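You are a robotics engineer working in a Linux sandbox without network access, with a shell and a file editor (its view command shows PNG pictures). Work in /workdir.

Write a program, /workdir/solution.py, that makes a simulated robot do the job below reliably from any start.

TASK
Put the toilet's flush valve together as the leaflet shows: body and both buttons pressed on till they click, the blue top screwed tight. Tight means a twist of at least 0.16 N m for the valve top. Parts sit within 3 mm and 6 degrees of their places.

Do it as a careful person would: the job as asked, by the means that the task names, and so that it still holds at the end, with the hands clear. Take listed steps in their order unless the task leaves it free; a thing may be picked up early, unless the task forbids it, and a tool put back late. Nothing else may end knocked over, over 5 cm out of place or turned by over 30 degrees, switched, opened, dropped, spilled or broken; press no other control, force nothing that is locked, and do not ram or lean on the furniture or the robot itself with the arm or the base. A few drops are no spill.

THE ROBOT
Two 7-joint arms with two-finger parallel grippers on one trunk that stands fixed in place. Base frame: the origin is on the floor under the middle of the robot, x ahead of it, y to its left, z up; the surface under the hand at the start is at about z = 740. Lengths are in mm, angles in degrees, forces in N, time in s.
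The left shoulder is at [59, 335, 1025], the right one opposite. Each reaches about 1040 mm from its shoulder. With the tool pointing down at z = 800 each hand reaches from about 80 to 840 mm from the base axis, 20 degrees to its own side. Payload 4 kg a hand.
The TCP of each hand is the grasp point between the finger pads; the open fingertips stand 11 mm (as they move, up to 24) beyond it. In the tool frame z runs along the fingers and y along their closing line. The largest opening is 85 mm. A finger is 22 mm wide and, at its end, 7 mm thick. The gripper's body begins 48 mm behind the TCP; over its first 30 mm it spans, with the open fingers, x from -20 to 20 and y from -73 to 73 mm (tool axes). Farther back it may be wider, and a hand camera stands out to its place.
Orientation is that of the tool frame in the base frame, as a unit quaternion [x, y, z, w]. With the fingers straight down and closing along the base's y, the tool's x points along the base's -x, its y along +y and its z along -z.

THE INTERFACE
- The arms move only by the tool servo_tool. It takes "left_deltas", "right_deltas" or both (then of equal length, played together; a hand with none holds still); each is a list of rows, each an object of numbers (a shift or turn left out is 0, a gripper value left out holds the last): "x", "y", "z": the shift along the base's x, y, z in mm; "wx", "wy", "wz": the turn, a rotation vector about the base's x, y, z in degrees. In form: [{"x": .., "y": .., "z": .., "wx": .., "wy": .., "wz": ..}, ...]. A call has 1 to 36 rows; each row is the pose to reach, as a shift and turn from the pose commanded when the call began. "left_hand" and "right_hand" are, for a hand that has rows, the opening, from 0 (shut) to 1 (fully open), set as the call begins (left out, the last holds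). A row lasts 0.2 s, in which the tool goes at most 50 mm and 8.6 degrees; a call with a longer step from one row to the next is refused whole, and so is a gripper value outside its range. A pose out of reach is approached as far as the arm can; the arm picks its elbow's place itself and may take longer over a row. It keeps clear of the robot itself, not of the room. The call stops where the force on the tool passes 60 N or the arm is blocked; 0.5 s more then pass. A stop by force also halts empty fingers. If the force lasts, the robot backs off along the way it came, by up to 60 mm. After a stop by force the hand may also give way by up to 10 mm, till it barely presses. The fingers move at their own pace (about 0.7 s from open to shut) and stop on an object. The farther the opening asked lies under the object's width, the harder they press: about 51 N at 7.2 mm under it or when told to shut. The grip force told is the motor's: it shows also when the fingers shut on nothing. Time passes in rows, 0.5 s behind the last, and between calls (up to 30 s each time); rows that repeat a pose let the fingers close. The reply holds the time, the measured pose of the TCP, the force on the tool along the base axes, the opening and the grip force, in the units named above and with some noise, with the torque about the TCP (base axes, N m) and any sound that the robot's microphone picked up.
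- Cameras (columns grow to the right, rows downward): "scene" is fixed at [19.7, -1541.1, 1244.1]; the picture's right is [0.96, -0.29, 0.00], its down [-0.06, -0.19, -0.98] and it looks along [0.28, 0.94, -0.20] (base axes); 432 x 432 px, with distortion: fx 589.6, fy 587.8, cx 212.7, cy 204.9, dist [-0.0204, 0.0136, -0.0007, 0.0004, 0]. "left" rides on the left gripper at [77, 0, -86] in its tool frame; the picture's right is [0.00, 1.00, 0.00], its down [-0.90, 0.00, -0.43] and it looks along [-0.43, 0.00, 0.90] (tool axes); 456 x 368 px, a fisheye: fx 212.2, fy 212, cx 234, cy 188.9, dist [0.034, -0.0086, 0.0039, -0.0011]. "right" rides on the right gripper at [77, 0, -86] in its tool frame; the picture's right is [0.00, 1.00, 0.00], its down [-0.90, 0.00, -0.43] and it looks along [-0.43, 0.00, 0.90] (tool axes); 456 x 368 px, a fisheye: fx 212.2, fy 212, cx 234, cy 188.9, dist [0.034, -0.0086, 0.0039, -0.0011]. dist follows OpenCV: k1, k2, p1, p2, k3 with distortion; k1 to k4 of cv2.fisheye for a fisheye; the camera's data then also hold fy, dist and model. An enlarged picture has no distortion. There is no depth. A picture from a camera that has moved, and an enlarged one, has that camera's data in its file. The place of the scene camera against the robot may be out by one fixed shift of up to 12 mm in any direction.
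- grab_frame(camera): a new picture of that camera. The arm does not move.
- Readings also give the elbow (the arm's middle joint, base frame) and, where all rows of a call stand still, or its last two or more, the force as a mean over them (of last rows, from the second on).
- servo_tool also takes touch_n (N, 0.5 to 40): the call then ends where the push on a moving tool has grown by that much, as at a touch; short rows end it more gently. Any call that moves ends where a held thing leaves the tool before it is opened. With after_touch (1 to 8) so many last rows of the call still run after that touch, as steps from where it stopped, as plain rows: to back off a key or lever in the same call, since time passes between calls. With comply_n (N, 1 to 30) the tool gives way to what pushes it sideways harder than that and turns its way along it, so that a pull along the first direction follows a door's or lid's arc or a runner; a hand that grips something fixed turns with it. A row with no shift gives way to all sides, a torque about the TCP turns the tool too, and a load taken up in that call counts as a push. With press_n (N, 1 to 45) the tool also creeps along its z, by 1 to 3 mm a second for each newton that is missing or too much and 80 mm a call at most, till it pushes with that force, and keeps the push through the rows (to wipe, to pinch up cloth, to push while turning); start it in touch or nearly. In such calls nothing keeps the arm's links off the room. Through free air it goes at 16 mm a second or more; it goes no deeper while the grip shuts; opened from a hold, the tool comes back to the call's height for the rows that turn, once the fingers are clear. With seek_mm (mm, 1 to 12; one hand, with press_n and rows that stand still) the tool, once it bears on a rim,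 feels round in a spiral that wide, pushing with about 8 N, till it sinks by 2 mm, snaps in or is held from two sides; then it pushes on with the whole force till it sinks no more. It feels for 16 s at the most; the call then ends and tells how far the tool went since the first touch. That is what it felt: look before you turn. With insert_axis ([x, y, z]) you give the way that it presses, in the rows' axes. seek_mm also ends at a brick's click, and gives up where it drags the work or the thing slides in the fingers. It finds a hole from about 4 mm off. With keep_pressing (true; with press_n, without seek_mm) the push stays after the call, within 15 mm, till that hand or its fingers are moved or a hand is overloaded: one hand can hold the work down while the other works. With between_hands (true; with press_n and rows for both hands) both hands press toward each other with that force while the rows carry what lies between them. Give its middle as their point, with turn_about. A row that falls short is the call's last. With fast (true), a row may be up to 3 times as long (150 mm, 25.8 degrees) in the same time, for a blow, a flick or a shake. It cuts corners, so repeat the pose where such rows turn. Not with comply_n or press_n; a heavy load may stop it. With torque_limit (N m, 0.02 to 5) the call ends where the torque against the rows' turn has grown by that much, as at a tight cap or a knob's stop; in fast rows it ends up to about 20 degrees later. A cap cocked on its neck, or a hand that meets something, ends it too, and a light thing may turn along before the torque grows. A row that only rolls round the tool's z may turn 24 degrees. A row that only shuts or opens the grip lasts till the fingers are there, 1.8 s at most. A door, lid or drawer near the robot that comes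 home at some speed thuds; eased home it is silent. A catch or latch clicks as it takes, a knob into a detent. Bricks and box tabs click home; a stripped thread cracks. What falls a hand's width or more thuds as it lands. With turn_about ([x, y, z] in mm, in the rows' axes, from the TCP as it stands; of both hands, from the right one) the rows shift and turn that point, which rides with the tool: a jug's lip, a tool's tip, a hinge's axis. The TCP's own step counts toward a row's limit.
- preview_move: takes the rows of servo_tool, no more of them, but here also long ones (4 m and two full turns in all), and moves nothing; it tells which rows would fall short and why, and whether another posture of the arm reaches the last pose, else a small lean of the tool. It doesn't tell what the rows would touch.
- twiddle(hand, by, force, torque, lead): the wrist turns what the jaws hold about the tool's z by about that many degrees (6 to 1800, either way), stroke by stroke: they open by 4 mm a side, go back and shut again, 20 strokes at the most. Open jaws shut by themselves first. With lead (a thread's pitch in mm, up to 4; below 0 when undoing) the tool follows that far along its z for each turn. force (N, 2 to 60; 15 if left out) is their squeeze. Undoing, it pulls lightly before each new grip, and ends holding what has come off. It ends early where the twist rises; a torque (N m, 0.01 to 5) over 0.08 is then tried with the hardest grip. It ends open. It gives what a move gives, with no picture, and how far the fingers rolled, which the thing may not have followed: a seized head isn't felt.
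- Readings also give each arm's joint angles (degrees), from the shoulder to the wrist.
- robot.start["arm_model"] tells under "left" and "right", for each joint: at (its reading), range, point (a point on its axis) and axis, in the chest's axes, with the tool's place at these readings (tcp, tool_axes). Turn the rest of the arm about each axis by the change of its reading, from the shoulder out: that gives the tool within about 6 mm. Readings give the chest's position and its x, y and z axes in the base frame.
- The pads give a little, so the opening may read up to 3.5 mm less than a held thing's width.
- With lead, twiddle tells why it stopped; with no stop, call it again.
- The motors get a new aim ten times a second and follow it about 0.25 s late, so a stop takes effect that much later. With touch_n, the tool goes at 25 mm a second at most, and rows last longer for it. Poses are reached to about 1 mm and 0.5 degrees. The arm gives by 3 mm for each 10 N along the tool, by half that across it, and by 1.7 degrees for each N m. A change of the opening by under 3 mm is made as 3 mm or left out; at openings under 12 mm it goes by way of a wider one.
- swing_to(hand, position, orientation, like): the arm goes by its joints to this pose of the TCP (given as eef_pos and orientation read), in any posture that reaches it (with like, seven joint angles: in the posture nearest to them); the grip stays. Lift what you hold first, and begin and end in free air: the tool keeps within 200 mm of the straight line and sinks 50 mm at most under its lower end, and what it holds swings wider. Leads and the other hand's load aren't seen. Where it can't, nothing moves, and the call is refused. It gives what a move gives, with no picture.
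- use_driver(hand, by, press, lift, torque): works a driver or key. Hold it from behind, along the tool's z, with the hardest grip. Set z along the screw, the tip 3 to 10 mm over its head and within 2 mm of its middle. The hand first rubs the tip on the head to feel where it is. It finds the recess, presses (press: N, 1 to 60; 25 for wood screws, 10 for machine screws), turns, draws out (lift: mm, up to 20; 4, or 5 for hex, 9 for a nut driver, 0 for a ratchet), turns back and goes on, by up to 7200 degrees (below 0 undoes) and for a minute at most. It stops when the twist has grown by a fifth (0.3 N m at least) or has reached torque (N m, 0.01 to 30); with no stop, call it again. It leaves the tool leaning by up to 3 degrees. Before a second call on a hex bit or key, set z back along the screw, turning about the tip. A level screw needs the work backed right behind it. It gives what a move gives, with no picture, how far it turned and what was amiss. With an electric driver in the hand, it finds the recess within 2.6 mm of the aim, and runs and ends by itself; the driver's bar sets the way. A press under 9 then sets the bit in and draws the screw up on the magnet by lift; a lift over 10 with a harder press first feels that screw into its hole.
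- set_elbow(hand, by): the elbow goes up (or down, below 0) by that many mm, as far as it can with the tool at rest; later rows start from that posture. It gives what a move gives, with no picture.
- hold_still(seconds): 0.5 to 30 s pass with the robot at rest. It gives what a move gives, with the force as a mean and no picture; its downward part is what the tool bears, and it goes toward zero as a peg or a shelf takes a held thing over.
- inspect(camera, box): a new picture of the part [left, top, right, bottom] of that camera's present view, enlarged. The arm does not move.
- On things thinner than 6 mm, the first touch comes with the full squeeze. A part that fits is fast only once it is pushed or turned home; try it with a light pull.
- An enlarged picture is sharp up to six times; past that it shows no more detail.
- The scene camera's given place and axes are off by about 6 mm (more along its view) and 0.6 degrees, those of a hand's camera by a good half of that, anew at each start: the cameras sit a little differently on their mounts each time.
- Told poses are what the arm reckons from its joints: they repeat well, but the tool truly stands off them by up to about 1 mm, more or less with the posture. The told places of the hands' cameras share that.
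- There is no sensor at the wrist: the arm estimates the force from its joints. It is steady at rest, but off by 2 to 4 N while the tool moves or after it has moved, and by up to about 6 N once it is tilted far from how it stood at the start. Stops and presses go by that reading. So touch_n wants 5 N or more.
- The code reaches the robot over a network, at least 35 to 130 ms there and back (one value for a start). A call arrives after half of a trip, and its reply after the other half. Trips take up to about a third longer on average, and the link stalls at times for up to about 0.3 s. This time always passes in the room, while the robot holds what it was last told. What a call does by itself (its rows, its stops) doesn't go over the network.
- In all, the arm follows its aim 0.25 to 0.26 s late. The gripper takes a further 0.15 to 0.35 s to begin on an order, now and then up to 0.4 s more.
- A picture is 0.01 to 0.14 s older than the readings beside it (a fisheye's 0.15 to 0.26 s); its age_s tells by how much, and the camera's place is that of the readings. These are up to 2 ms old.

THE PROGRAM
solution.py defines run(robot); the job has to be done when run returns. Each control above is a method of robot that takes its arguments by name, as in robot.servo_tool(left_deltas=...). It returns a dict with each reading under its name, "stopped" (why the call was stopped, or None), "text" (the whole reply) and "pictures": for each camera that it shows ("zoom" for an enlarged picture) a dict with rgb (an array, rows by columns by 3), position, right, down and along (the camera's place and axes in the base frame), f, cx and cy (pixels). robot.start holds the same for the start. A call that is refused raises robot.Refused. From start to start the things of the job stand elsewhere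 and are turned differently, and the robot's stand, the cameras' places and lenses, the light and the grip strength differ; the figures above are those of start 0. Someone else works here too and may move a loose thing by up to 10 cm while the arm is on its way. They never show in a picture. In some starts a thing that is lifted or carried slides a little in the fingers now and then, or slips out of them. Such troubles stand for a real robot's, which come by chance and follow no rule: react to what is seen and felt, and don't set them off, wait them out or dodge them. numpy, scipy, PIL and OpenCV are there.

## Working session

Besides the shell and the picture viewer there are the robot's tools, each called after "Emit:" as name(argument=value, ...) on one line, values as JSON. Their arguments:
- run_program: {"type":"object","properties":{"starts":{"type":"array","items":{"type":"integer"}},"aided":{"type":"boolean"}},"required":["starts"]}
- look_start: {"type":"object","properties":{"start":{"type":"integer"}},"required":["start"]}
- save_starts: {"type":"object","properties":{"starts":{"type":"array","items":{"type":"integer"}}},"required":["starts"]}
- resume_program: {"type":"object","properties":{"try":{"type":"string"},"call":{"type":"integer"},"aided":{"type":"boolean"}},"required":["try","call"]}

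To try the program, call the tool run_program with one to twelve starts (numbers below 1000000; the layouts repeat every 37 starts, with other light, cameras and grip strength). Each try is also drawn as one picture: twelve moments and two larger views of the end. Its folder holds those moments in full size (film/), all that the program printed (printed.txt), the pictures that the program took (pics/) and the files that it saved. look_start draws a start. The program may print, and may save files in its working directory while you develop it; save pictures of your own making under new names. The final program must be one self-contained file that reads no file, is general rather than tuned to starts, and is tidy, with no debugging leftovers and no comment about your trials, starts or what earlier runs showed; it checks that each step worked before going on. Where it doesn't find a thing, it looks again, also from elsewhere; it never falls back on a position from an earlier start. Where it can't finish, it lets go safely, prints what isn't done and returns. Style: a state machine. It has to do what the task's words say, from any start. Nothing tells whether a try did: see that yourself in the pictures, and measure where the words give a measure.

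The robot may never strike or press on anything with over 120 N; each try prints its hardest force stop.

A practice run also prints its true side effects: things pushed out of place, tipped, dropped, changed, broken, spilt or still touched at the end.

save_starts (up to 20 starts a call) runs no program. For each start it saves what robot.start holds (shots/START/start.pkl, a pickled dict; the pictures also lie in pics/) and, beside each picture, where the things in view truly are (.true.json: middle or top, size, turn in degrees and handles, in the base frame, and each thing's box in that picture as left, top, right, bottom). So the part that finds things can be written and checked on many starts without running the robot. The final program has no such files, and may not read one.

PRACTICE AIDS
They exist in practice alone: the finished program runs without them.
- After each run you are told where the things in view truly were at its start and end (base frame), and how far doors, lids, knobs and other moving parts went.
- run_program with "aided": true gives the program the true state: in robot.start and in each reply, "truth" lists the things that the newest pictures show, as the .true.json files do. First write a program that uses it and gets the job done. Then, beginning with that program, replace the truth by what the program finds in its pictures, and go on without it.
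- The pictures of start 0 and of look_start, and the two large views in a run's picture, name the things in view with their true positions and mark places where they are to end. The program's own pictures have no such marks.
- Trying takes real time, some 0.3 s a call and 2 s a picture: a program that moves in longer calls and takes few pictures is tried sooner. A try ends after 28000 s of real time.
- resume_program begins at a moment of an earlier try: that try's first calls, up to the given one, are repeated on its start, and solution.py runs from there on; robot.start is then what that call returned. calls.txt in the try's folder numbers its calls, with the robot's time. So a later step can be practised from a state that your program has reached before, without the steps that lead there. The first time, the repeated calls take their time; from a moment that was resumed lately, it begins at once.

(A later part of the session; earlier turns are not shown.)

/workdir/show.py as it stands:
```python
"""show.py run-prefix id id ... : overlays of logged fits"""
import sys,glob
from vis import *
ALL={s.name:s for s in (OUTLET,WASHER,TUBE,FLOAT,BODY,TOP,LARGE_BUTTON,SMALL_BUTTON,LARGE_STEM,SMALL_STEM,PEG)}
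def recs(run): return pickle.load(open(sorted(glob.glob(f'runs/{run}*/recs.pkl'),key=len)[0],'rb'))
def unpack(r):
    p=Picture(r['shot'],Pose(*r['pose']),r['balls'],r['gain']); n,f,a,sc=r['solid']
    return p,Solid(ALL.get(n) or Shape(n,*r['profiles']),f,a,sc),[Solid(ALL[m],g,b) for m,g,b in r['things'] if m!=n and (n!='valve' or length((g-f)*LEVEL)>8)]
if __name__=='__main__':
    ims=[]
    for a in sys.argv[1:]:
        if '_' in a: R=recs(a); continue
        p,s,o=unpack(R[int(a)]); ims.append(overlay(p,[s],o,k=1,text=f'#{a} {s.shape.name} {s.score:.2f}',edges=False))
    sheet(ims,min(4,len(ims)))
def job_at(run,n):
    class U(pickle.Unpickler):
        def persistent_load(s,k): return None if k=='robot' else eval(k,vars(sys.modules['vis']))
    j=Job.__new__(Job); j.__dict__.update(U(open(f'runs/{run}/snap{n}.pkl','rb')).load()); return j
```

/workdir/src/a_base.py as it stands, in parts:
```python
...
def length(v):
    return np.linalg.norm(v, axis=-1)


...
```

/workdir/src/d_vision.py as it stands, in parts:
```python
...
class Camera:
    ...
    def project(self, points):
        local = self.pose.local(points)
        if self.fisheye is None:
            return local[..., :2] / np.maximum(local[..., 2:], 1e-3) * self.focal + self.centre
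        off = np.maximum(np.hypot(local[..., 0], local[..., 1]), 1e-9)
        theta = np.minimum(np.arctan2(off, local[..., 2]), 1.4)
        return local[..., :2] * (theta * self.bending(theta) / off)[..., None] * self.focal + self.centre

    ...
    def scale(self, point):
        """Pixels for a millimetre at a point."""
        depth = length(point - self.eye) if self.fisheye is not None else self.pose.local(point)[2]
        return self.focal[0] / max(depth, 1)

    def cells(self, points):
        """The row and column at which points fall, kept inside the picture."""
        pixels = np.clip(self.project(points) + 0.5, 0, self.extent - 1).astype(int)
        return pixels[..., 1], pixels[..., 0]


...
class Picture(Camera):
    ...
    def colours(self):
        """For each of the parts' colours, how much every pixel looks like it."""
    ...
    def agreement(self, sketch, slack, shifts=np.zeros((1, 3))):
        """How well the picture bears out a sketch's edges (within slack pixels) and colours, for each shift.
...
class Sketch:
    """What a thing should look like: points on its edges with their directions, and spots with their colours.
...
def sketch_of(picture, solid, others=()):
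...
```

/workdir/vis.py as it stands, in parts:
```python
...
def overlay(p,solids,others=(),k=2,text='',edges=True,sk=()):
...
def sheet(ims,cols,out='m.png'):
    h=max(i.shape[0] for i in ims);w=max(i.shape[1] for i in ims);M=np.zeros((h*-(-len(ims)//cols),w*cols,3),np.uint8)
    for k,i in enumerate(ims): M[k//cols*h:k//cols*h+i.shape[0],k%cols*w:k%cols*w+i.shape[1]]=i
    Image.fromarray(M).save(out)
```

View /workdir/m.png

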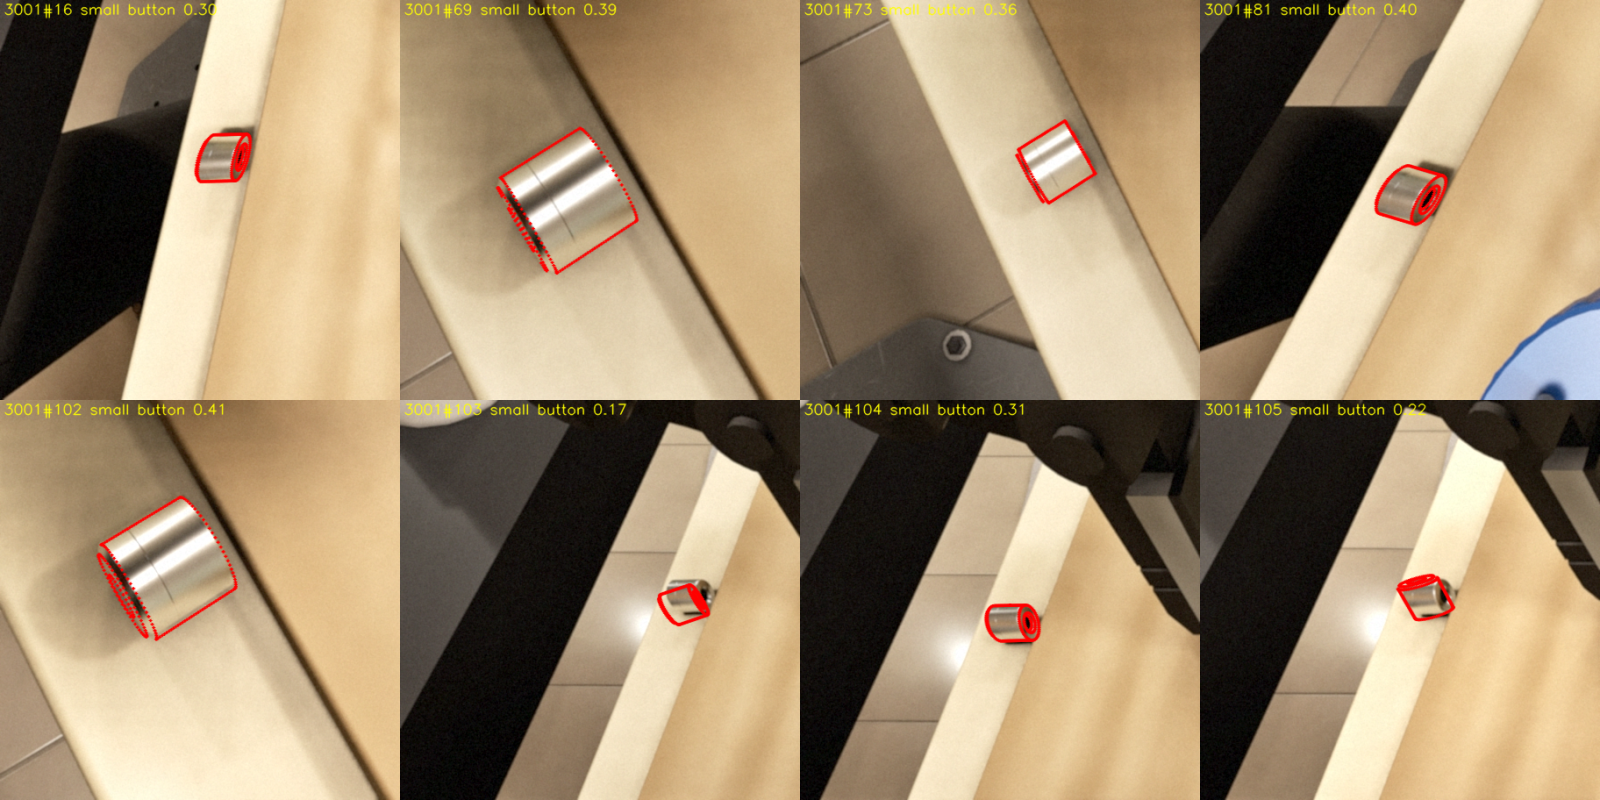

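```bash
cd /workdir && cat src/h_job.py | sed -n 330,600p; cat vis.py; cat src/b_shapes.py
```

```text
        seen = find_loose(self.arm, self.scene, shape, expected.middle + rise, 24)
        self.things.update({shape: seen} if seen.score > SURE else {RESERVED: replace(expected, score=1.0)})
        return State.CHOOSE

    def advance(self):
        """Notes the part as being on its seat and goes on."""
        part = self.part
        height = self.things[part.base].foot[2] + part.seat if part.base else BOARD_Z
        self.things[part.shape] = Solid(part.shape, self.things[part.shape].foot * LEVEL + height * UP, UP)
        self.valve.add(part.shape)
        return self.proceed()

    def proceed(self):
        """Goes on to the next part."""
        self.todo.pop(0)
        self.tried, self.troubled, self.clicks_before = [], None, sum(arm.snaps for arm in self.arms)
        return State.CHOOSE if self.todo else State.FINISH

    # ---- looking

    def view(self, target, distance, arms=None):
        """Brings the camera of the handier arm over a target, and tells whether that could be done."""
        for arm in arms or sorted(self.arms, key=lambda arm: length(target - arm.chain.shoulder)
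                                  - 80 * (arm is self.arm)):
            if path := self.scene.vantage(self.stance(arm), target, distance):
                self.go(arm, path)
                arm.calibrate()
                return True
        return False

    def promise(self, shape, spots):
        """How far to trust a sight of a shape at spots: for less wherever one has come to nothing."""
        refuted = sum(length((spots - spot) * LEVEL) < shape.size for key, spot in self.false_spots if key is shape)
        return self.scene.plausible(spots) * 0.8 ** refuted

    def scan(self, centre, shapes, least):
        """Looks more closely at the likeliest spots in view for each shape, and keeps the best matches."""
        scene, overview = self.scene, self.arm.zoom(centre, 0.63 * length(self.arm.pose.world(CAMERA_AT) - centre))
        ground = scene.board.world(lattice([260, 440, 0], [4, 4, 1]))
        for shape in shapes:
            spots = ground + min(shape.height / 2, 20) * UP
            known = [solid for key, solid in self.things.items() if key in self.valve or solid.score > SURE]
            scores = likelihood(overview, shape, spots, known)
            scores *= (scores > (0.5 if shape.size > 20 else 0.1)) * self.promise(shape, spots) ** 2
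            for spot in spots[peaks(scores, spots, 4, 1.2 * shape.size)]:
                best = self.things[shape].score if shape in self.things else least
                if best > CERTAIN:
                    break
                solid = find_loose(self.arm, scene, shape, spot, 0.8 * shape.size + 6)
                merit = solid.score * self.promise(shape, solid.middle)
                if merit > best:
                    self.things[shape] = replace(solid, score=merit)
                else:
                    self.false_spots.append((shape, spot))

    def confirm(self, shape):
        """Whether a loose part is found for sure; a doubtful match has to stand a look from close by."""
        if shape in self.things and self.things[shape].score < SURE:
            if self.view(self.things[shape].middle, 150 + shape.size):
                self.observe(shape, 14, LIKELY, SURE)
            else:
                self.doubt(shape)
        return shape in self.things

    def observe(self, shape, reach, same=FAINT, other=LIKELY):
        """Looks again at a loose part and tells how far it is from where it was thought to be.

        It takes one score to find it in the same place, and another to find it elsewhere.
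        """
        known = self.things[shape]
        seen = find_loose(self.arm, self.scene, shape, known.middle, reach, [known])
        if seen.score < (same if length(seen.middle - known.middle) < 7 else other):
            self.doubt(shape)
            return np.inf
        self.things[shape] = replace(seen, score=1.0)
        return length(seen.middle - known.middle) + angle(seen.axis, known.axis)

    def locate(self, doubted=None):
        """Finds the valve, without counting on a doubted part, and tells how far it has moved."""
        arm, sure = self.arm, self.valve & CENTRED - {doubted}
        known = seen = stacked([self.things[key] for key in sure])
        others = [self.things[key] for key in self.valve - sure - set(STEMS)]
        others += [arm.pose.place(arm.held)] if arm.held is not None else []
        for reach in (6, 120, 12):
            guess = known.moved((seen.foot - known.foot) * LEVEL * (reach == 12))
            seen = find_upright(arm.zoom(guess.middle, known.shape.size + reach), guess, reach, others)
            shift = (seen.at(known.shape.height) - known.at(known.shape.height)) * LEVEL
            if reach < 120 and seen.score > (FAINT if length(shift) < 3 else LIKELY):
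                break
        else:
            raise Setback("the valve is not in sight")
        self.things.update({key: self.things[key].moved(shift) for key in self.valve})
        if self.part.base in STEMS and self.part.shape not in self.valve:
            stems = find_stems(arm.zoom(self.things[TOP].at(TOP.height), 40), self.things[TOP], others)
            if stems[0].score > LIKELY:
                self.things.update(zip(STEMS, stems))
                self.valve.update(STEMS)
            elif self.part.base not in self.valve:
                raise Setback("the stems are not in sight")
        return length(shift)

    def forget(self, shape):
        """Takes a thing out of the scene, keeping its place as the one to search first."""
        solid = self.things.pop(shape, None)
        if solid is not None:
            self.last_seen[shape] = solid.middle
        return solid

    def doubt(self, shape):
        """Forgets a match that has come to nothing."""
        self.false_spots.append((shape, self.forget(shape).middle))

    # ---- planning

    def partner(self, arm):
        return self.arms[arm is self.arms[0]]

    def stance(self, arm):
        """An arm's stance beside the other one, which will be parked unless it holds the valve."""
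        other = self.partner(arm)
        return replace(arm.stance, other=other.stance if other is self.holder else other.parked)

    def stances(self):
        return [self.stance(arm) for arm in self.arms]

    def valve_height(self):
        return max(self.things[key].at(key.height)[2] for key in self.valve)

    def seat_goals(self):
        part = self.part
        if part.base is None:
            return []
        spot = self.things[part.base].foot + (part.seat + part.proud) * UP
        return [Goal(spot, self.valve_height() + TRAVEL_ROOM + 2 - spot[2],
                     self.things[TOP] if part.base in STEMS else self.stack)]

    def spare_goals(self, near):
        part = self.part
        slacks = {0: 0.0, part.slack / 2: 0.3, part.slack: 0.6, 90: 3.0}
        return [Goal(spot, 25, None, slack, cost + slacks[slack]) for slack in slacks
                for cost, spot in self.scene.free_spots(part.shape, near, 20 if part.shape is OUTLET else 250)]

    def can_deliver(self, stance, goals):
        """Whether the part, gripped in this stance, can be lifted and brought to one of the goals."""
        gone = {key: self.things.pop(key) for key in (self.part.shape, RESERVED) if key in self.things}
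        lifted = self.scene.lift(replace(stance, held=stance.pose.take(gone[self.part.shape])))
        way = lifted and self.scene.delivery(lifted, goals, 0.2)
        self.things.update(gone)
        return way

    def plan_reach(self, shape, grips, stances, allows=bool):
        """The easiest way to a grip on a thing whose stance allows what is to follow; grips that failed come last."""
        options = []
        for stance in stances:
            grasps = [(cost + 2 * sum(pose.gap(tried) < 70 for tried in self.tried), stance, grip, pose)
                      for cost, grip, pose in self.scene.grasps(stance, shape, grips)]
            options += cheapest([(grasp[0], (grasp[0], grasp[1:])) for grasp in grasps], 14)
        for stance, grip, pose in cheapest(options, len(options)):
            way = self.scene.route(replace(stance, opening=grip.opening), standoff(pose, self.things[shape]))
            there = way and self.scene.follow(way[1], way[1].pose.line(pose), GRAZE)
            if there and allows(replace(there, opening=grip.width)):
                return Plan(stance.arm, way[0], shape, grip, pose)
        return None

    def plan_twist(self, holding):
        return self.plan_reach(TOP, [TWIST_GRIP], [replace(self.partner(holding.arm).parked, other=holding)])

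    # ---- moving

    def park(self, arm):
        """Takes an arm aside, or well up on the way there, and swings it into its usual posture if need be."""
        parked, stance = arm.parked, replace(arm.stance, other=self.partner(arm).stance)
        if arm.aim.gap(parked.pose) > 10:
            high = arm.aim.shifted(max(1010 - arm.aim.point[2], 0) * UP)
            ways = (self.scene.route(stance, pose) for pose in [*high.line(parked.pose)[::-1], high])
            way = next(filter(None, ways), None)
            if way is None:
                raise Setback(f"the {arm.name} arm has no way aside")
            arm.travel(way[0])
        if arm.aim.gap(parked.pose) > 10 or abs(arm.joints - parked.joints).max() > 30:
            arm.swing(parked)

    def withdraw(self):
        """Lets go of everything and parks the arms, the higher one first, as far as that can be done."""
        for arm in sorted(self.arms, key=lambda arm: arm.pose.point[2], reverse=True):
            try:
                if arm.held is not None:
                    self.put_down_here(arm)
                elif arm.pinching:
                    self.release(arm)
                self.park(arm)
            except (Setback, self.robot.Refused) as trouble:
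                print(f"withdrawing: {trouble}")

    def go(self, arm, path):
        if self.partner(arm) is not self.holder:
            self.park(self.partner(arm))
        self.arm = arm
        arm.travel(path)

    def reach(self, plan):
        """Follows a plan to its standoff, looks at the thing again and brings the open fingers round it."""
        if plan is None:
            raise Setback("no arm can get there")
        arm, shape, grip = plan.arm, plan.shape, plan.grip
        arm.grip(grip.opening)
        self.tried.append(plan.pose)
        self.go(arm, plan.path)
        moved = self.locate() if shape in self.valve else self.observe(shape, 12)
        if shape not in self.things:
            raise Setback("it is not where it was")
        pose = grip.pose(self.things[shape], plan.pose.frame[:, 1])
        if moved > 15 or self.scene.grip_room(arm.stance, shape, grip, [pose])[0] < GRAZE - 1:
            raise Setback("it lies otherwise than it seemed")
        arm.step(standoff(pose, self.things[shape]).backed(-15))
        if arm.feel(pose) and arm.feel(pose) and length(arm.pose.point - pose.point) > 2:
            arm.step(standoff(pose, self.things[shape]))
            raise Setback("the fingers met something")
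        return arm

    def lower(self, goal):
        """Looks how the load sits in the fingers, lowers it onto a goal, lets go and backs off."""
        arm, side = self.arm, self.arm.aim.frame[:, 1]
        arm.step(goal.over(goal.pose(arm.held, side)))
        arm.held = find_load(arm)
        pose = goal.pose(arm.held, side)
        if not arm.pinching or self.scene.release_room(arm.stance, [pose])[0] < 2 * GRAZE:
            raise Setback("it has shifted in the fingers")
        arm.step(goal.over(pose))
        arm.feel(pose.shifted(-6 * UP))
        if goal.target and arm.pinching and arm.pose.point[2] > pose.point[2] + 3.5:
            arm.seek()
            arm.feel(Pose(arm.aim.point * LEVEL + (pose.point[2] - 6) * UP, pose.frame))
        if not arm.pinching or arm.pose.point[2] > pose.point[2] + 3.5:
            arm.step(arm.aim.shifted((goal.over(pose).point - arm.aim.point) * UP))
            raise Setback("it did not come to rest at its place")
        pose = pose.shifted((arm.pose.point - pose.point) * LEVEL)
        load = self.things[arm.held.shape] = pose.place(arm.held)
        self.release(arm, load, goal.target or load)

    def release(self, arm, *solids):
        """Opens the fingers, lifts them off whatever they bear on and backs off from the solids."""
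        arm.held = None
        arm.grip(max(arm.opening, self.part.width if solids else 0) + RELEASE)
        arm.step(arm.aim.shifted(8 * UP))
        arm.step(standoff(arm.aim, *solids) if solids else arm.aim.backed(70))

    def put_down_here(self, arm):
        """Lowers the load straight down until it rests on something, and lets go."""
        load = arm.pose.place(arm.held)
        arm.feel(arm.aim.shifted((TABLE_Z - 3 - load.skin[:, 2].min()) * UP))
        load = arm.pose.place(arm.held)
        self.last_seen[load.shape] = load.middle
        self.release(arm, load)


def run(robot):
    Job(robot).run()
import pickle,glob,sys,time,json
for f in sorted(glob.glob('/workdir/src/[a-z]_*.py')): exec(compile(open(f).read(),f,'exec'))
from PIL import Image
def load(n,shift=0.0):
    import os
    if os.path.exists(n+'.pkl'): s=pickle.load(open(n+'.pkl','rb'))
    else:
        s=json.load(open(n+'.json')); s['rgb']=np.array(Image.open(n+'.png').convert('RGB'))
    return Picture(s,pose_of(s).shifted(shift))
def overlay(p,solids,others=(),k=2,text='',edges=True,sk=()):
    im=cv2.resize(np.uint8(255*(p.rgb/255)**.8),None,fx=k,fy=k,interpolation=cv2.INTER_CUBIC)
    if edges:
        for q in ((p.edges[0]+.5)*k-.5).round().astype(int):
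            if 0<=q[0]<im.shape[1] and 0<=q[1]<im.shape[0]: im[q[1],q[0]]=(0,255,0)
    for s in [sketch_of(p,s,[o for o in list(others)+list(solids) if o is not s and o.shape is not s.shape]) for s in solids]+list(sk):
        for q in ((p.project(s.points)+.5)*k-.5): cv2.circle(im,(int(q[0]*16),int(q[1]*16)),20,(255,0,0),-1,cv2.LINE_AA,4)
    im=np.ascontiguousarray(im[::-1,::-1]); cv2.putText(im,text,(4,16),0,.55,(255,255,0),1,cv2.LINE_AA)
    return im
def sheet(ims,cols,out='m.png'):
    h=max(i.shape[0] for i in ims);w=max(i.shape[1] for i in ims);M=np.zeros((h*-(-len(ims)//cols),w*cols,3),np.uint8)
    for k,i in enumerate(ims): M[k//cols*h:k//cols*h+i.shape[0],k%cols*w:k%cols*w+i.shape[1]]=i
    Image.fromarray(M).save(out)


# ------------------------------------------------------------------------------------------------------- parts

ORANGE, YELLOW, BLUE, WHITE, GREY, DARK = range(6)


class Shape:
    """A solid of revolution. A profile lists corners as radius, height and the colour of the face that follows."""

    def __init__(self, name, *profiles):
        self.name, self.profiles = name, profiles
        self.corners = np.array([corner[:2] for profile in profiles for corner in profile], float)
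        self.faces = [(np.array(a[:2], float), np.array(b[:2], float), a[2] if len(a) > 2 else None)
                      for profile in profiles for a, b in zip(profile, profile[1:] + profile[:1]) if a[0] or b[0]]
        self.radius, self.height = self.corners.max(axis=0)
        self.size = np.hypot(self.radius, self.height / 2)
        walls = {a[0] for a, b, _ in self.faces if a[0] == b[0] and b[1] > a[1]}
        self.cylinders = [(r, self.corners[self.corners[:, 0] > r - 2, 1].max()) for r in sorted(walls)]

    def outline(self, eye):
        """Rims and silhouette lines for an eye in the shape's x-z plane."""
        step = self.size / 14
        curves = [circle(r, h, step) for r, h in self.corners if r > 0]
        for a, b, _ in self.faces:
            if a[0] == b[0] < eye[0] and b[1] - a[1] > 2:
                x = a[0] ** 2 / eye[0]
                y = np.sqrt(a[0] ** 2 - x ** 2)
                curves += [segment([x, side, a[1]], [x, side, b[1]], step / 2) for side in (y, -y)]
        return join(curves)

    @cached_property
    def paint(self):
        """Points on the coloured faces, with their normals and colours."""
        step, rings = self.size / 5, []
        for a, b, colour in self.faces:
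            for (r, h), (dr, dh) in zip(*segment(a, b, step)) if colour is not None else ():
                points = circle(r, h, step)[0]
                rings.append((points, dh * unit(points * LEVEL) - dr * UP, np.full(len(points), colour)))
        return join(rings)

    @cached_property
    def skin(self):
        """Points on the outer rims and walls and the middle of the foot, for checks of clearance."""
        hull = cv2.convexHull(np.float32(np.vstack([self.corners, [[0, 0]]]))).reshape(-1, 2)
        rims = [a for a in hull if a[0] > 0]
        rims += [p for a, b, _ in self.faces if b[1] - a[1] > 15 for p in segment(a, b, 15)[0]]
        return np.vstack([np.zeros(3), *(circle(r, h, 12)[0] for r, h in rims)])


@dataclass(frozen=True, eq=False)
class Solid:
    """A shape at a place: the middle of its foot and the direction from there to its top."""
    shape: Shape
    foot: np.ndarray
    axis: np.ndarray
    score: float = 0.0

    def at(self, height):
        return self.foot + height * self.axis

    @property
    def middle(self):
        return self.at(self.shape.height / 2)

    @property
    def tilt(self):
        return angle(self.axis, UP)

    @cached_property
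    def pose(self):
        return Pose(self.foot, axes_of(self.axis, across(self.axis)))

    @cached_property
    def skin(self):
        return self.pose.world(self.shape.skin)

    def moved(self, shift, rotation=np.eye(3)):
        return replace(self, foot=rotation @ self.foot + shift, axis=rotation @ self.axis)

    def set_on(self, spot):
        """The solid with its middle over a spot and its lowest point at the spot's height."""
        return self.moved(spot - [*self.middle[:2], self.skin[:, 2].min()])

    def distance(self, points):
        """Distance from points to the stack of cylinders that holds the solid; below zero inside."""
        offset = points - self.foot
        h = offset @ self.axis
        r = np.sqrt(np.maximum((offset ** 2).sum(-1) - h ** 2, 0))
        return np.min([outside(r - radius, np.maximum(h - top, -h)) for radius, top in self.shape.cylinders], axis=0)

    def hides(self, points, eye):
        """Which points have a face of this solid between them and the eye."""
        start, ray = self.pose.local(points), unit(eye - points) @ self.pose.frame
        rise = np.where(abs(ray[:, 2:]) < 1e-4, 1e-4, ray[:, 2:])
        (r, h), (dr, dh) = np.array([(a, b - a) for a, b, _ in self.shape.faces]).transpose(1, 2, 0)
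        t, dt = (h - start[:, 2:]) / rise, dh / rise
        x, y = start[:, :1] + t * ray[:, :1], start[:, 1:2] + t * ray[:, 1:2]
        dx, dy = dt * ray[:, :1], dt * ray[:, 1:2]
        a, b, c = dx * dx + dy * dy - dr * dr + 1e-12, x * dx + y * dy - r * dr, x * x + y * y - r * r
        square = b * b - a * c
        share = (-b + np.sqrt(abs(square)) * np.array([1, -1])[:, None, None]) / a
        reach = t + share * dt
        hit = (square >= 0) & (share > -1e-6) & (share < 1 + 1e-6) & (reach > 0.4)
        return (hit & (reach < length(eye - points)[:, None])).any(axis=(0, 2))


def stacked(solids):
    """Upright solids on one axis, as one."""
    foot = min((solid.foot for solid in solids), key=lambda foot: foot[2])
    profiles = [[(r, h + solid.foot[2] - foot[2], *colour) for r, h, *colour in profile]
                for solid in solids for profile in solid.shape.profiles]
    return Solid(Shape("valve", *profiles), foot, UP)


def button(name, radius, bore, dot):
    return Shape(name, [(0, 11), (bore, 11, DARK), (bore, 1.2), (bore + 1.2, 0), (radius, 0.2), (radius, 15.8),
                        (radius - 1.2, 17), (dot, 17.2, BLUE), (0, 17.2)])


def stem(name, radius):
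    return Shape(name, [(0, 0), (radius, 0, WHITE), (radius, 9), (radius - 1, 10, WHITE), (0, 10)])


OUTLET = Shape("outlet", [(17, 0), (39.8, 0), (40.3, 1.5, DARK), (40.3, 10.3), (39.5, 12, DARK), (31, 12),
                          (31, 15.5, WHITE), (25.2, 16, WHITE), (25.2, 28.5), (23.7, 30, WHITE), (17, 29.8)],
               [(0, 26), (4, 26, WHITE), (4, 70.5), (2.5, 72), (0, 72)])
WASHER = Shape("washer", [(5.4, 0, ORANGE), (21.9, 0.3, ORANGE), (21.9, 5.7, ORANGE), (5.4, 6), (4.6, 5.2), (4.6, 0.8)])
TUBE = Shape("tube", [(7, 0, DARK), (18, 0.2), (18, 3.6, GREY), (10, 4, GREY), (10, 82.8), (8.8, 84), (7, 84, DARK)])
FLOAT = Shape("float", [(12.2, 0, YELLOW), (22, 0.2, YELLOW), (22, 17.3, YELLOW), (22, 33.7, YELLOW), (12.2, 34),
                        (10.7, 32.5), (10.7, 1.5)])
BODY = Shape("body", [(27, 0), (28.8, 0, WHITE), (28.8, 15), (28.8, 33, WHITE), (28.8, 60, BLUE), (28.8, 66, WHITE),
                      (28.8, 96), (24.8, 96, WHITE), (24.8, 107), (23.8, 108), (22, 108), (22, 93), (25.7, 93),
                      (25.7, 1.3)])
TOP = Shape("top", [(0, 16, BLUE), (25.5, 16), (25.5, 1.5), (27, 0), (29.3, 0.2, BLUE), (29.3, 17.6), (28, 18.9, BLUE),
                    (0, 19)])
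LARGE_BUTTON = button("large button", 13, 6.2, 5.8)
SMALL_BUTTON = button("small button", 9, 3.9, 4.0)
LARGE_STEM = stem("large stem", 6)
SMALL_STEM = stem("small stem", 3.65)
PEG = Shape("peg", [(0, 0), (5, 0), (5, 16), (0, 16)])
```

```bash
cd /workdir && cat > t25.py <<'E'
from show import *
R=recs('033_start3001'); ims=[]
for i in [16,69,73,81,102,104,103,105]:
    p,s,o=unpack(R[i]); sk=sketch_of(p,s,o)
    e=p.agreement(Sketch(sk.points,sk.directions),1.5)[0]/.72
    paint=p.colours[(sk.colours,*p.cells(sk.spots))]
    print(i,round(s.score,2),'edges',round(e,2),'full',round(sk.fullness,2),{int(c):(int((sk.colours==c).sum()),round(float(paint[sk.colours==c].mean()),2)) for c in set(sk.colours)},np.round(s.middle,1),np.round(s.axis,2),'scale',round(p.scale(s.middle),1),p.rgb.shape, 'dist',round(length(p.eye-s.middle)))
    im=overlay(p,[],o,k=2,text=str(i),edges=True); c=(p.extent*2-p.project(s.middle)*2).astype(int); h=int(p.scale(s.middle)*2*22)
    ims.append(cv2.resize(im[max(c[1]-h,0):c[1]+h,max(c[0]-h,0):c[0]+h],(400,400),interpolation=cv2.INTER_AREA))
sheet(ims,4)
E
python3 t25.py; cat bench.py bsum.py both.sh; cat src/f_scene.py | sed -n 1,140p
```

```text
16 0.3 edges 0.59 full 1 {5: (3, 0.33)} [298.7 136.2 748.7] [-1.   -0.01  0.06] scale 2.4 (456, 456, 3) dist 374
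69 0.39 edges 0.45 full 1 {} [298.7 133.3 748.3] [-1.   -0.04 -0.02] scale 6.8 (456, 456, 3) dist 172
73 0.36 edges 0.5 full 1 {} [299.3 134.2 748.3] [-1.   -0.04  0.01] scale 3.8 (456, 456, 3) dist 301
81 0.4 edges 0.63 full 1 {5: (5, 0.5)} [298.1 135.9 748.7] [-1.   -0.01  0.06] scale 2.7 (456, 456, 3) dist 349
102 0.41 edges 0.57 full 1 {} [298.7 132.5 748.8] [-1.   -0.04  0.03] scale 6.7 (456, 456, 3) dist 172
104 0.31 edges 0.65 full 1 {5: (5, 0.28)} [299.7 135.3 748.7] [-1.   -0.07  0.06] scale 2.2 (456, 456, 3) dist 459
103 0.17 edges 0.24 full 1 {} [297.6 128.3 748.8] [-0.89 -0.46  0.02] scale 2.0 (456, 456, 3) dist 457
105 0.22 edges 0.35 full 1 {} [308.6 124.8 760.7] [-0.15  0.5   0.85] scale 2.2 (456, 456, 3) dist 441
"""bench.py k : refits all logged loose pictures"""
from ds import *
import os,vis
out=[]; SC={}
for n,(tag,r,lab) in enumerate(dataset()):
    run='0'+tag.split('#')[0].replace('/','_start')
    if n%2!=int(sys.argv[1]) or not os.path.exists(f'runs/{run}/snap0.pkl'): continue
    if len(sys.argv)>2 and r['solid'][0].split()[0] not in sys.argv[2:]: continue
    if run not in SC: SC[run]=job_at(run,0).scene
    sc=SC[run]; p,s,o=unpack(r); sh=s.shape; sc.things={x.shape:x for x in o}
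    if lab==0 and n%6>1 and s.score<.33: continue
    v=p.ray(p.extent/2.); spot=p.eye+v*(748+min(sh.height/2,20)-p.eye[2])/v[2]; close=length(spot-p.eye)<230 and lab!=0
    if close: spot=p.eye+v*length(s.middle-p.eye)
    class A: zoom=lambda *a:p
    reach=12 if close else .8*sh.size+6; t0=time.time()
    f=find_loose(A(),sc,sh,spot,reach,[s] if close else []); t=r['truth']
    e=length(f.middle+(5*f.axis if sh is TOP else 0)-t['centre']); dt=abs(f.tilt-t['tilt'])
    there=length((spot-t['centre'])*LEVEL)<reach+(25 if sh in(TUBE,BODY) else 8)
    out.append((tag,sh.name,there,e<6 and dt<10,round(float(f.score),2),round(e),round(f.tilt),round(float(sc.off_board(f.middle))),time.time()-t0,lab))
pickle.dump(out,open(f'/tmp/b{sys.argv[1]}.pkl','wb'))
import pickle,numpy as np
R=sum((pickle.load(open(f'/tmp/b{k}.pkl','rb')) for k in (0,1)),[])
for n in sorted({r[1] for r in R}):
    X=[r for r in R if r[1]==n]; T=sorted((r for r in X if r[3]),key=lambda r:r[4]); F=sorted((r for r in X if r[5]>25),key=lambda r:-r[4])
    print(n,len(T),'med',np.median([r[4] for r in T]),'low',[(r[0],r[4]) for r in T[:3]],'\n   junk',len(F),[(r[0],r[4],r[7]) for r in F[:4]],'\n   missed',[(r[0],*r[4:7]) for r in X if r[2] and not r[3]][:8])
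print('s',np.mean([r[8] for r in R]).round(2))
#!/bin/bash
export OMP_NUM_THREADS=1 OPENBLAS_NUM_THREADS=1
s=$1; shift
python3 $s 0 "$@" > /tmp/o0 2>&1 & python3 $s 1 "$@" > /tmp/o1 2>&1; wait; cat /tmp/o0 /tmp/o1


# ---------------------------------------------------------------------------------------------------- planning

TRAVEL_ROOM = 12.0
LINK_RADIUS = 62.0
RELEASE = 12.0
GRAZE = -1.2
WORKING_REACH = 660.0
ROLL = 25.0
PEG_AT = (-70, 120, 0)


def cramp(room):
    """The cost of a tight clearance."""
    return ramp(room, 5, 0) + 6 * ramp(room, 0.8, GRAZE)


def cheapest(options, count):
    """The choices with the lowest finite costs, from pairs of cost and choice."""
    return [choice for cost, choice in sorted(options, key=lambda option: option[0])[:count] if cost < np.inf]


@dataclass(frozen=True)
class Grip:
    """A way to hold a solid.

    The fingers come with an opening, cross its axis at a height, pass it by depth and shut to its width.
    The tool leans away from the axis, with the camera toward the solid's top if lean is above zero.
    """
    width: float
    opening: float
    height: float
    depth: float
    lean: float = 0.0
    cost: float = 0.0

    def pose(self, solid, side):
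        """The tool's pose with the fingers closing as nearly as possible along side."""
        x, side, axis = axes_of(solid.axis, side).T
        along = -np.cos(np.radians(self.lean)) * axis - np.sin(np.radians(self.lean)) * x
        return Pose(solid.at(self.height) + (self.depth - tip_reach(self.width)) * along, axes_of(along, side))


@dataclass(frozen=True, eq=False)
class Goal:
    """A spot for a load, which is lowered from entry above it, onto a target or tilted by up to slack."""
    spot: np.ndarray
    entry: float
    target: Solid = None
    slack: float = 0.0
    cost: float = 0.0

    def pose(self, held, side):
        """The tool's pose that sets the load there, with the fingers closing along side."""
        upward = turn(np.cross(held.axis, -UP), min(self.slack, angle(held.axis, -UP))) @ held.axis
        frame = axes_of(UP, side) @ axes_of(upward, heading(90)).T
        turned = held.moved(np.zeros(3), frame)
        return Pose(turned.set_on(self.spot).foot - turned.foot, frame)

    def over(self, pose):
        return pose.shifted(self.entry * UP)

    def lookouts(self, stance, pose):
        """Fresh poses at the height of entry from which the camera sees the target whole and aslant, the best first."""
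        def cost(lookout):
            slant = angle(lookout.world(CAMERA_AT) - self.target.middle, UP)
            return (lookout.gap(over) / 500 + 0.5 * ramp(slant, 22, 10) + (lookout.gap(stance.pose) < 20)
                    - stance.sees(lookout.local(self.target.skin)).mean())

        over = self.over(pose)
        if self.target is None:
            return [over]
        dips = [dip for dip in (0, 30, 60) if dip < angle(over.along, -UP) + 1]
        poses = [Pose(over.point + shift, turn(np.cross(over.along, -UP), dip) @ over.frame)
                 for dip, shift in product(dips, lattice([160, 160, 0], [32, 32, 1]))]
        return sorted(poses, key=cost)[:4]


def standoff(pose, *solids):
    """The pose backed off so far that the camera sees the whole of each solid past the fingertips."""
    return pose.backed(max(30, *(52 - pose.local(solid.skin)[:, 2].min() for solid in solids)))


class Scene:
    """What stands on the table, and the ways that the arms can take among it."""

    def __init__(self, shoulders, board, leaflet):
        self.shoulders, self.board, self.leaflet = shoulders, board, leaflet
        self.things = {PEG: Solid(PEG, board.world(PEG_AT), UP)}

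    def off_board(self, points):
        """How far points lie beyond the board's edges; below zero on it."""
        return outside(*np.moveaxis(abs(self.board.local(points)[..., :2]) - BOARD_HALF, -1, 0))

    def off_leaflet(self, points):
        x, y, z = np.moveaxis(self.leaflet.local(points), -1, 0)
        return outside(np.maximum(z * LEAFLET_SLOPE[0] - x * LEAFLET_SLOPE[2] - 4, np.maximum(z - 272, x - 205)),
                       abs(y) - 218)

    def plausible(self, points):
        """How well a loose part may lie at points: less so far off the board, and not at all in the leaflet."""
        return ramp(self.off_leaflet(points), -5, 0) * (1 - 0.5 * ramp(self.off_board(points), 45, 110))

    def neighbours(self, shape, point):
        return [solid for key, solid in self.things.items() if key is not shape and length(solid.middle - point) < 160]

    def ground(self, shape, spot):
        """The heights between which a shape rests at a spot, and whether something may prop it up there."""
        if shape is WASHER and length((spot - self.things[PEG].foot) * LEVEL) < 25:
            return BOARD_Z + 8, BOARD_Z + 8, False
        off, size, bottom = self.off_board(spot), shape.size + 8, spot[2] - shape.height / 2
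        if spot[2] > BOARD_Z + size:
            return max(bottom - 50, BOARD_Z + 12), bottom + 50, True
        propped = abs(off) < size or self.off_leaflet(spot) < size
        return BOARD_Z if off < -size else TABLE_Z, BOARD_Z if off < size else TABLE_Z, propped

    def handy(self, spots):
        """Whether the valve can be built at spots: well on the board, and within one arm's reach up to its top."""
        reach = np.min([length((spots - shoulder) * LEVEL) for shoulder in self.shoulders], axis=0)
        return (reach < WORKING_REACH) & (self.off_board(spots) < -35)

    def precarious(self, solid):
        """Whether a solid lies so that a short roll would take it off the board."""
        rolled = solid.middle + np.outer([-ROLL, ROLL], across(solid.axis))
        return abs(solid.axis[2]) < 0.3 and self.off_board(rolled).max() > 0

    def free_spots(self, shape, near, pull):
        """Clear and handy spots for a shape, as cost and spot. Each pull of distance from near costs one more."""
        spots = self.board.world(lattice([110, 240, 0], [10, 10, 1]))
        others = [solid.distance(spots + 8 * UP) for key, solid in self.things.items() if key is not shape]
        gaps = np.min([self.off_leaflet(spots), *others], axis=0) - shape.size
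        far = np.max([length((spots - shoulder) * LEVEL) for shoulder in self.shoulders], axis=0)
        costs = (length((spots - near) * LEVEL) / pull + 2 * ramp(gaps, 90, 20) + 3 * ramp(far, 630, 760)
                 + 1.5 * ramp(self.off_board(spots), -80, -30))
        merits = (gaps > 20) * self.handy(spots) / (1 + costs)
        return [(costs[best], spots[best]) for best in peaks(merits, spots, 6, 55)]

    def distance(self, points, without=()):
        """From points to the nearest thing. Whatever lies beyond the table, ahead or left, is taken to be tall."""
```

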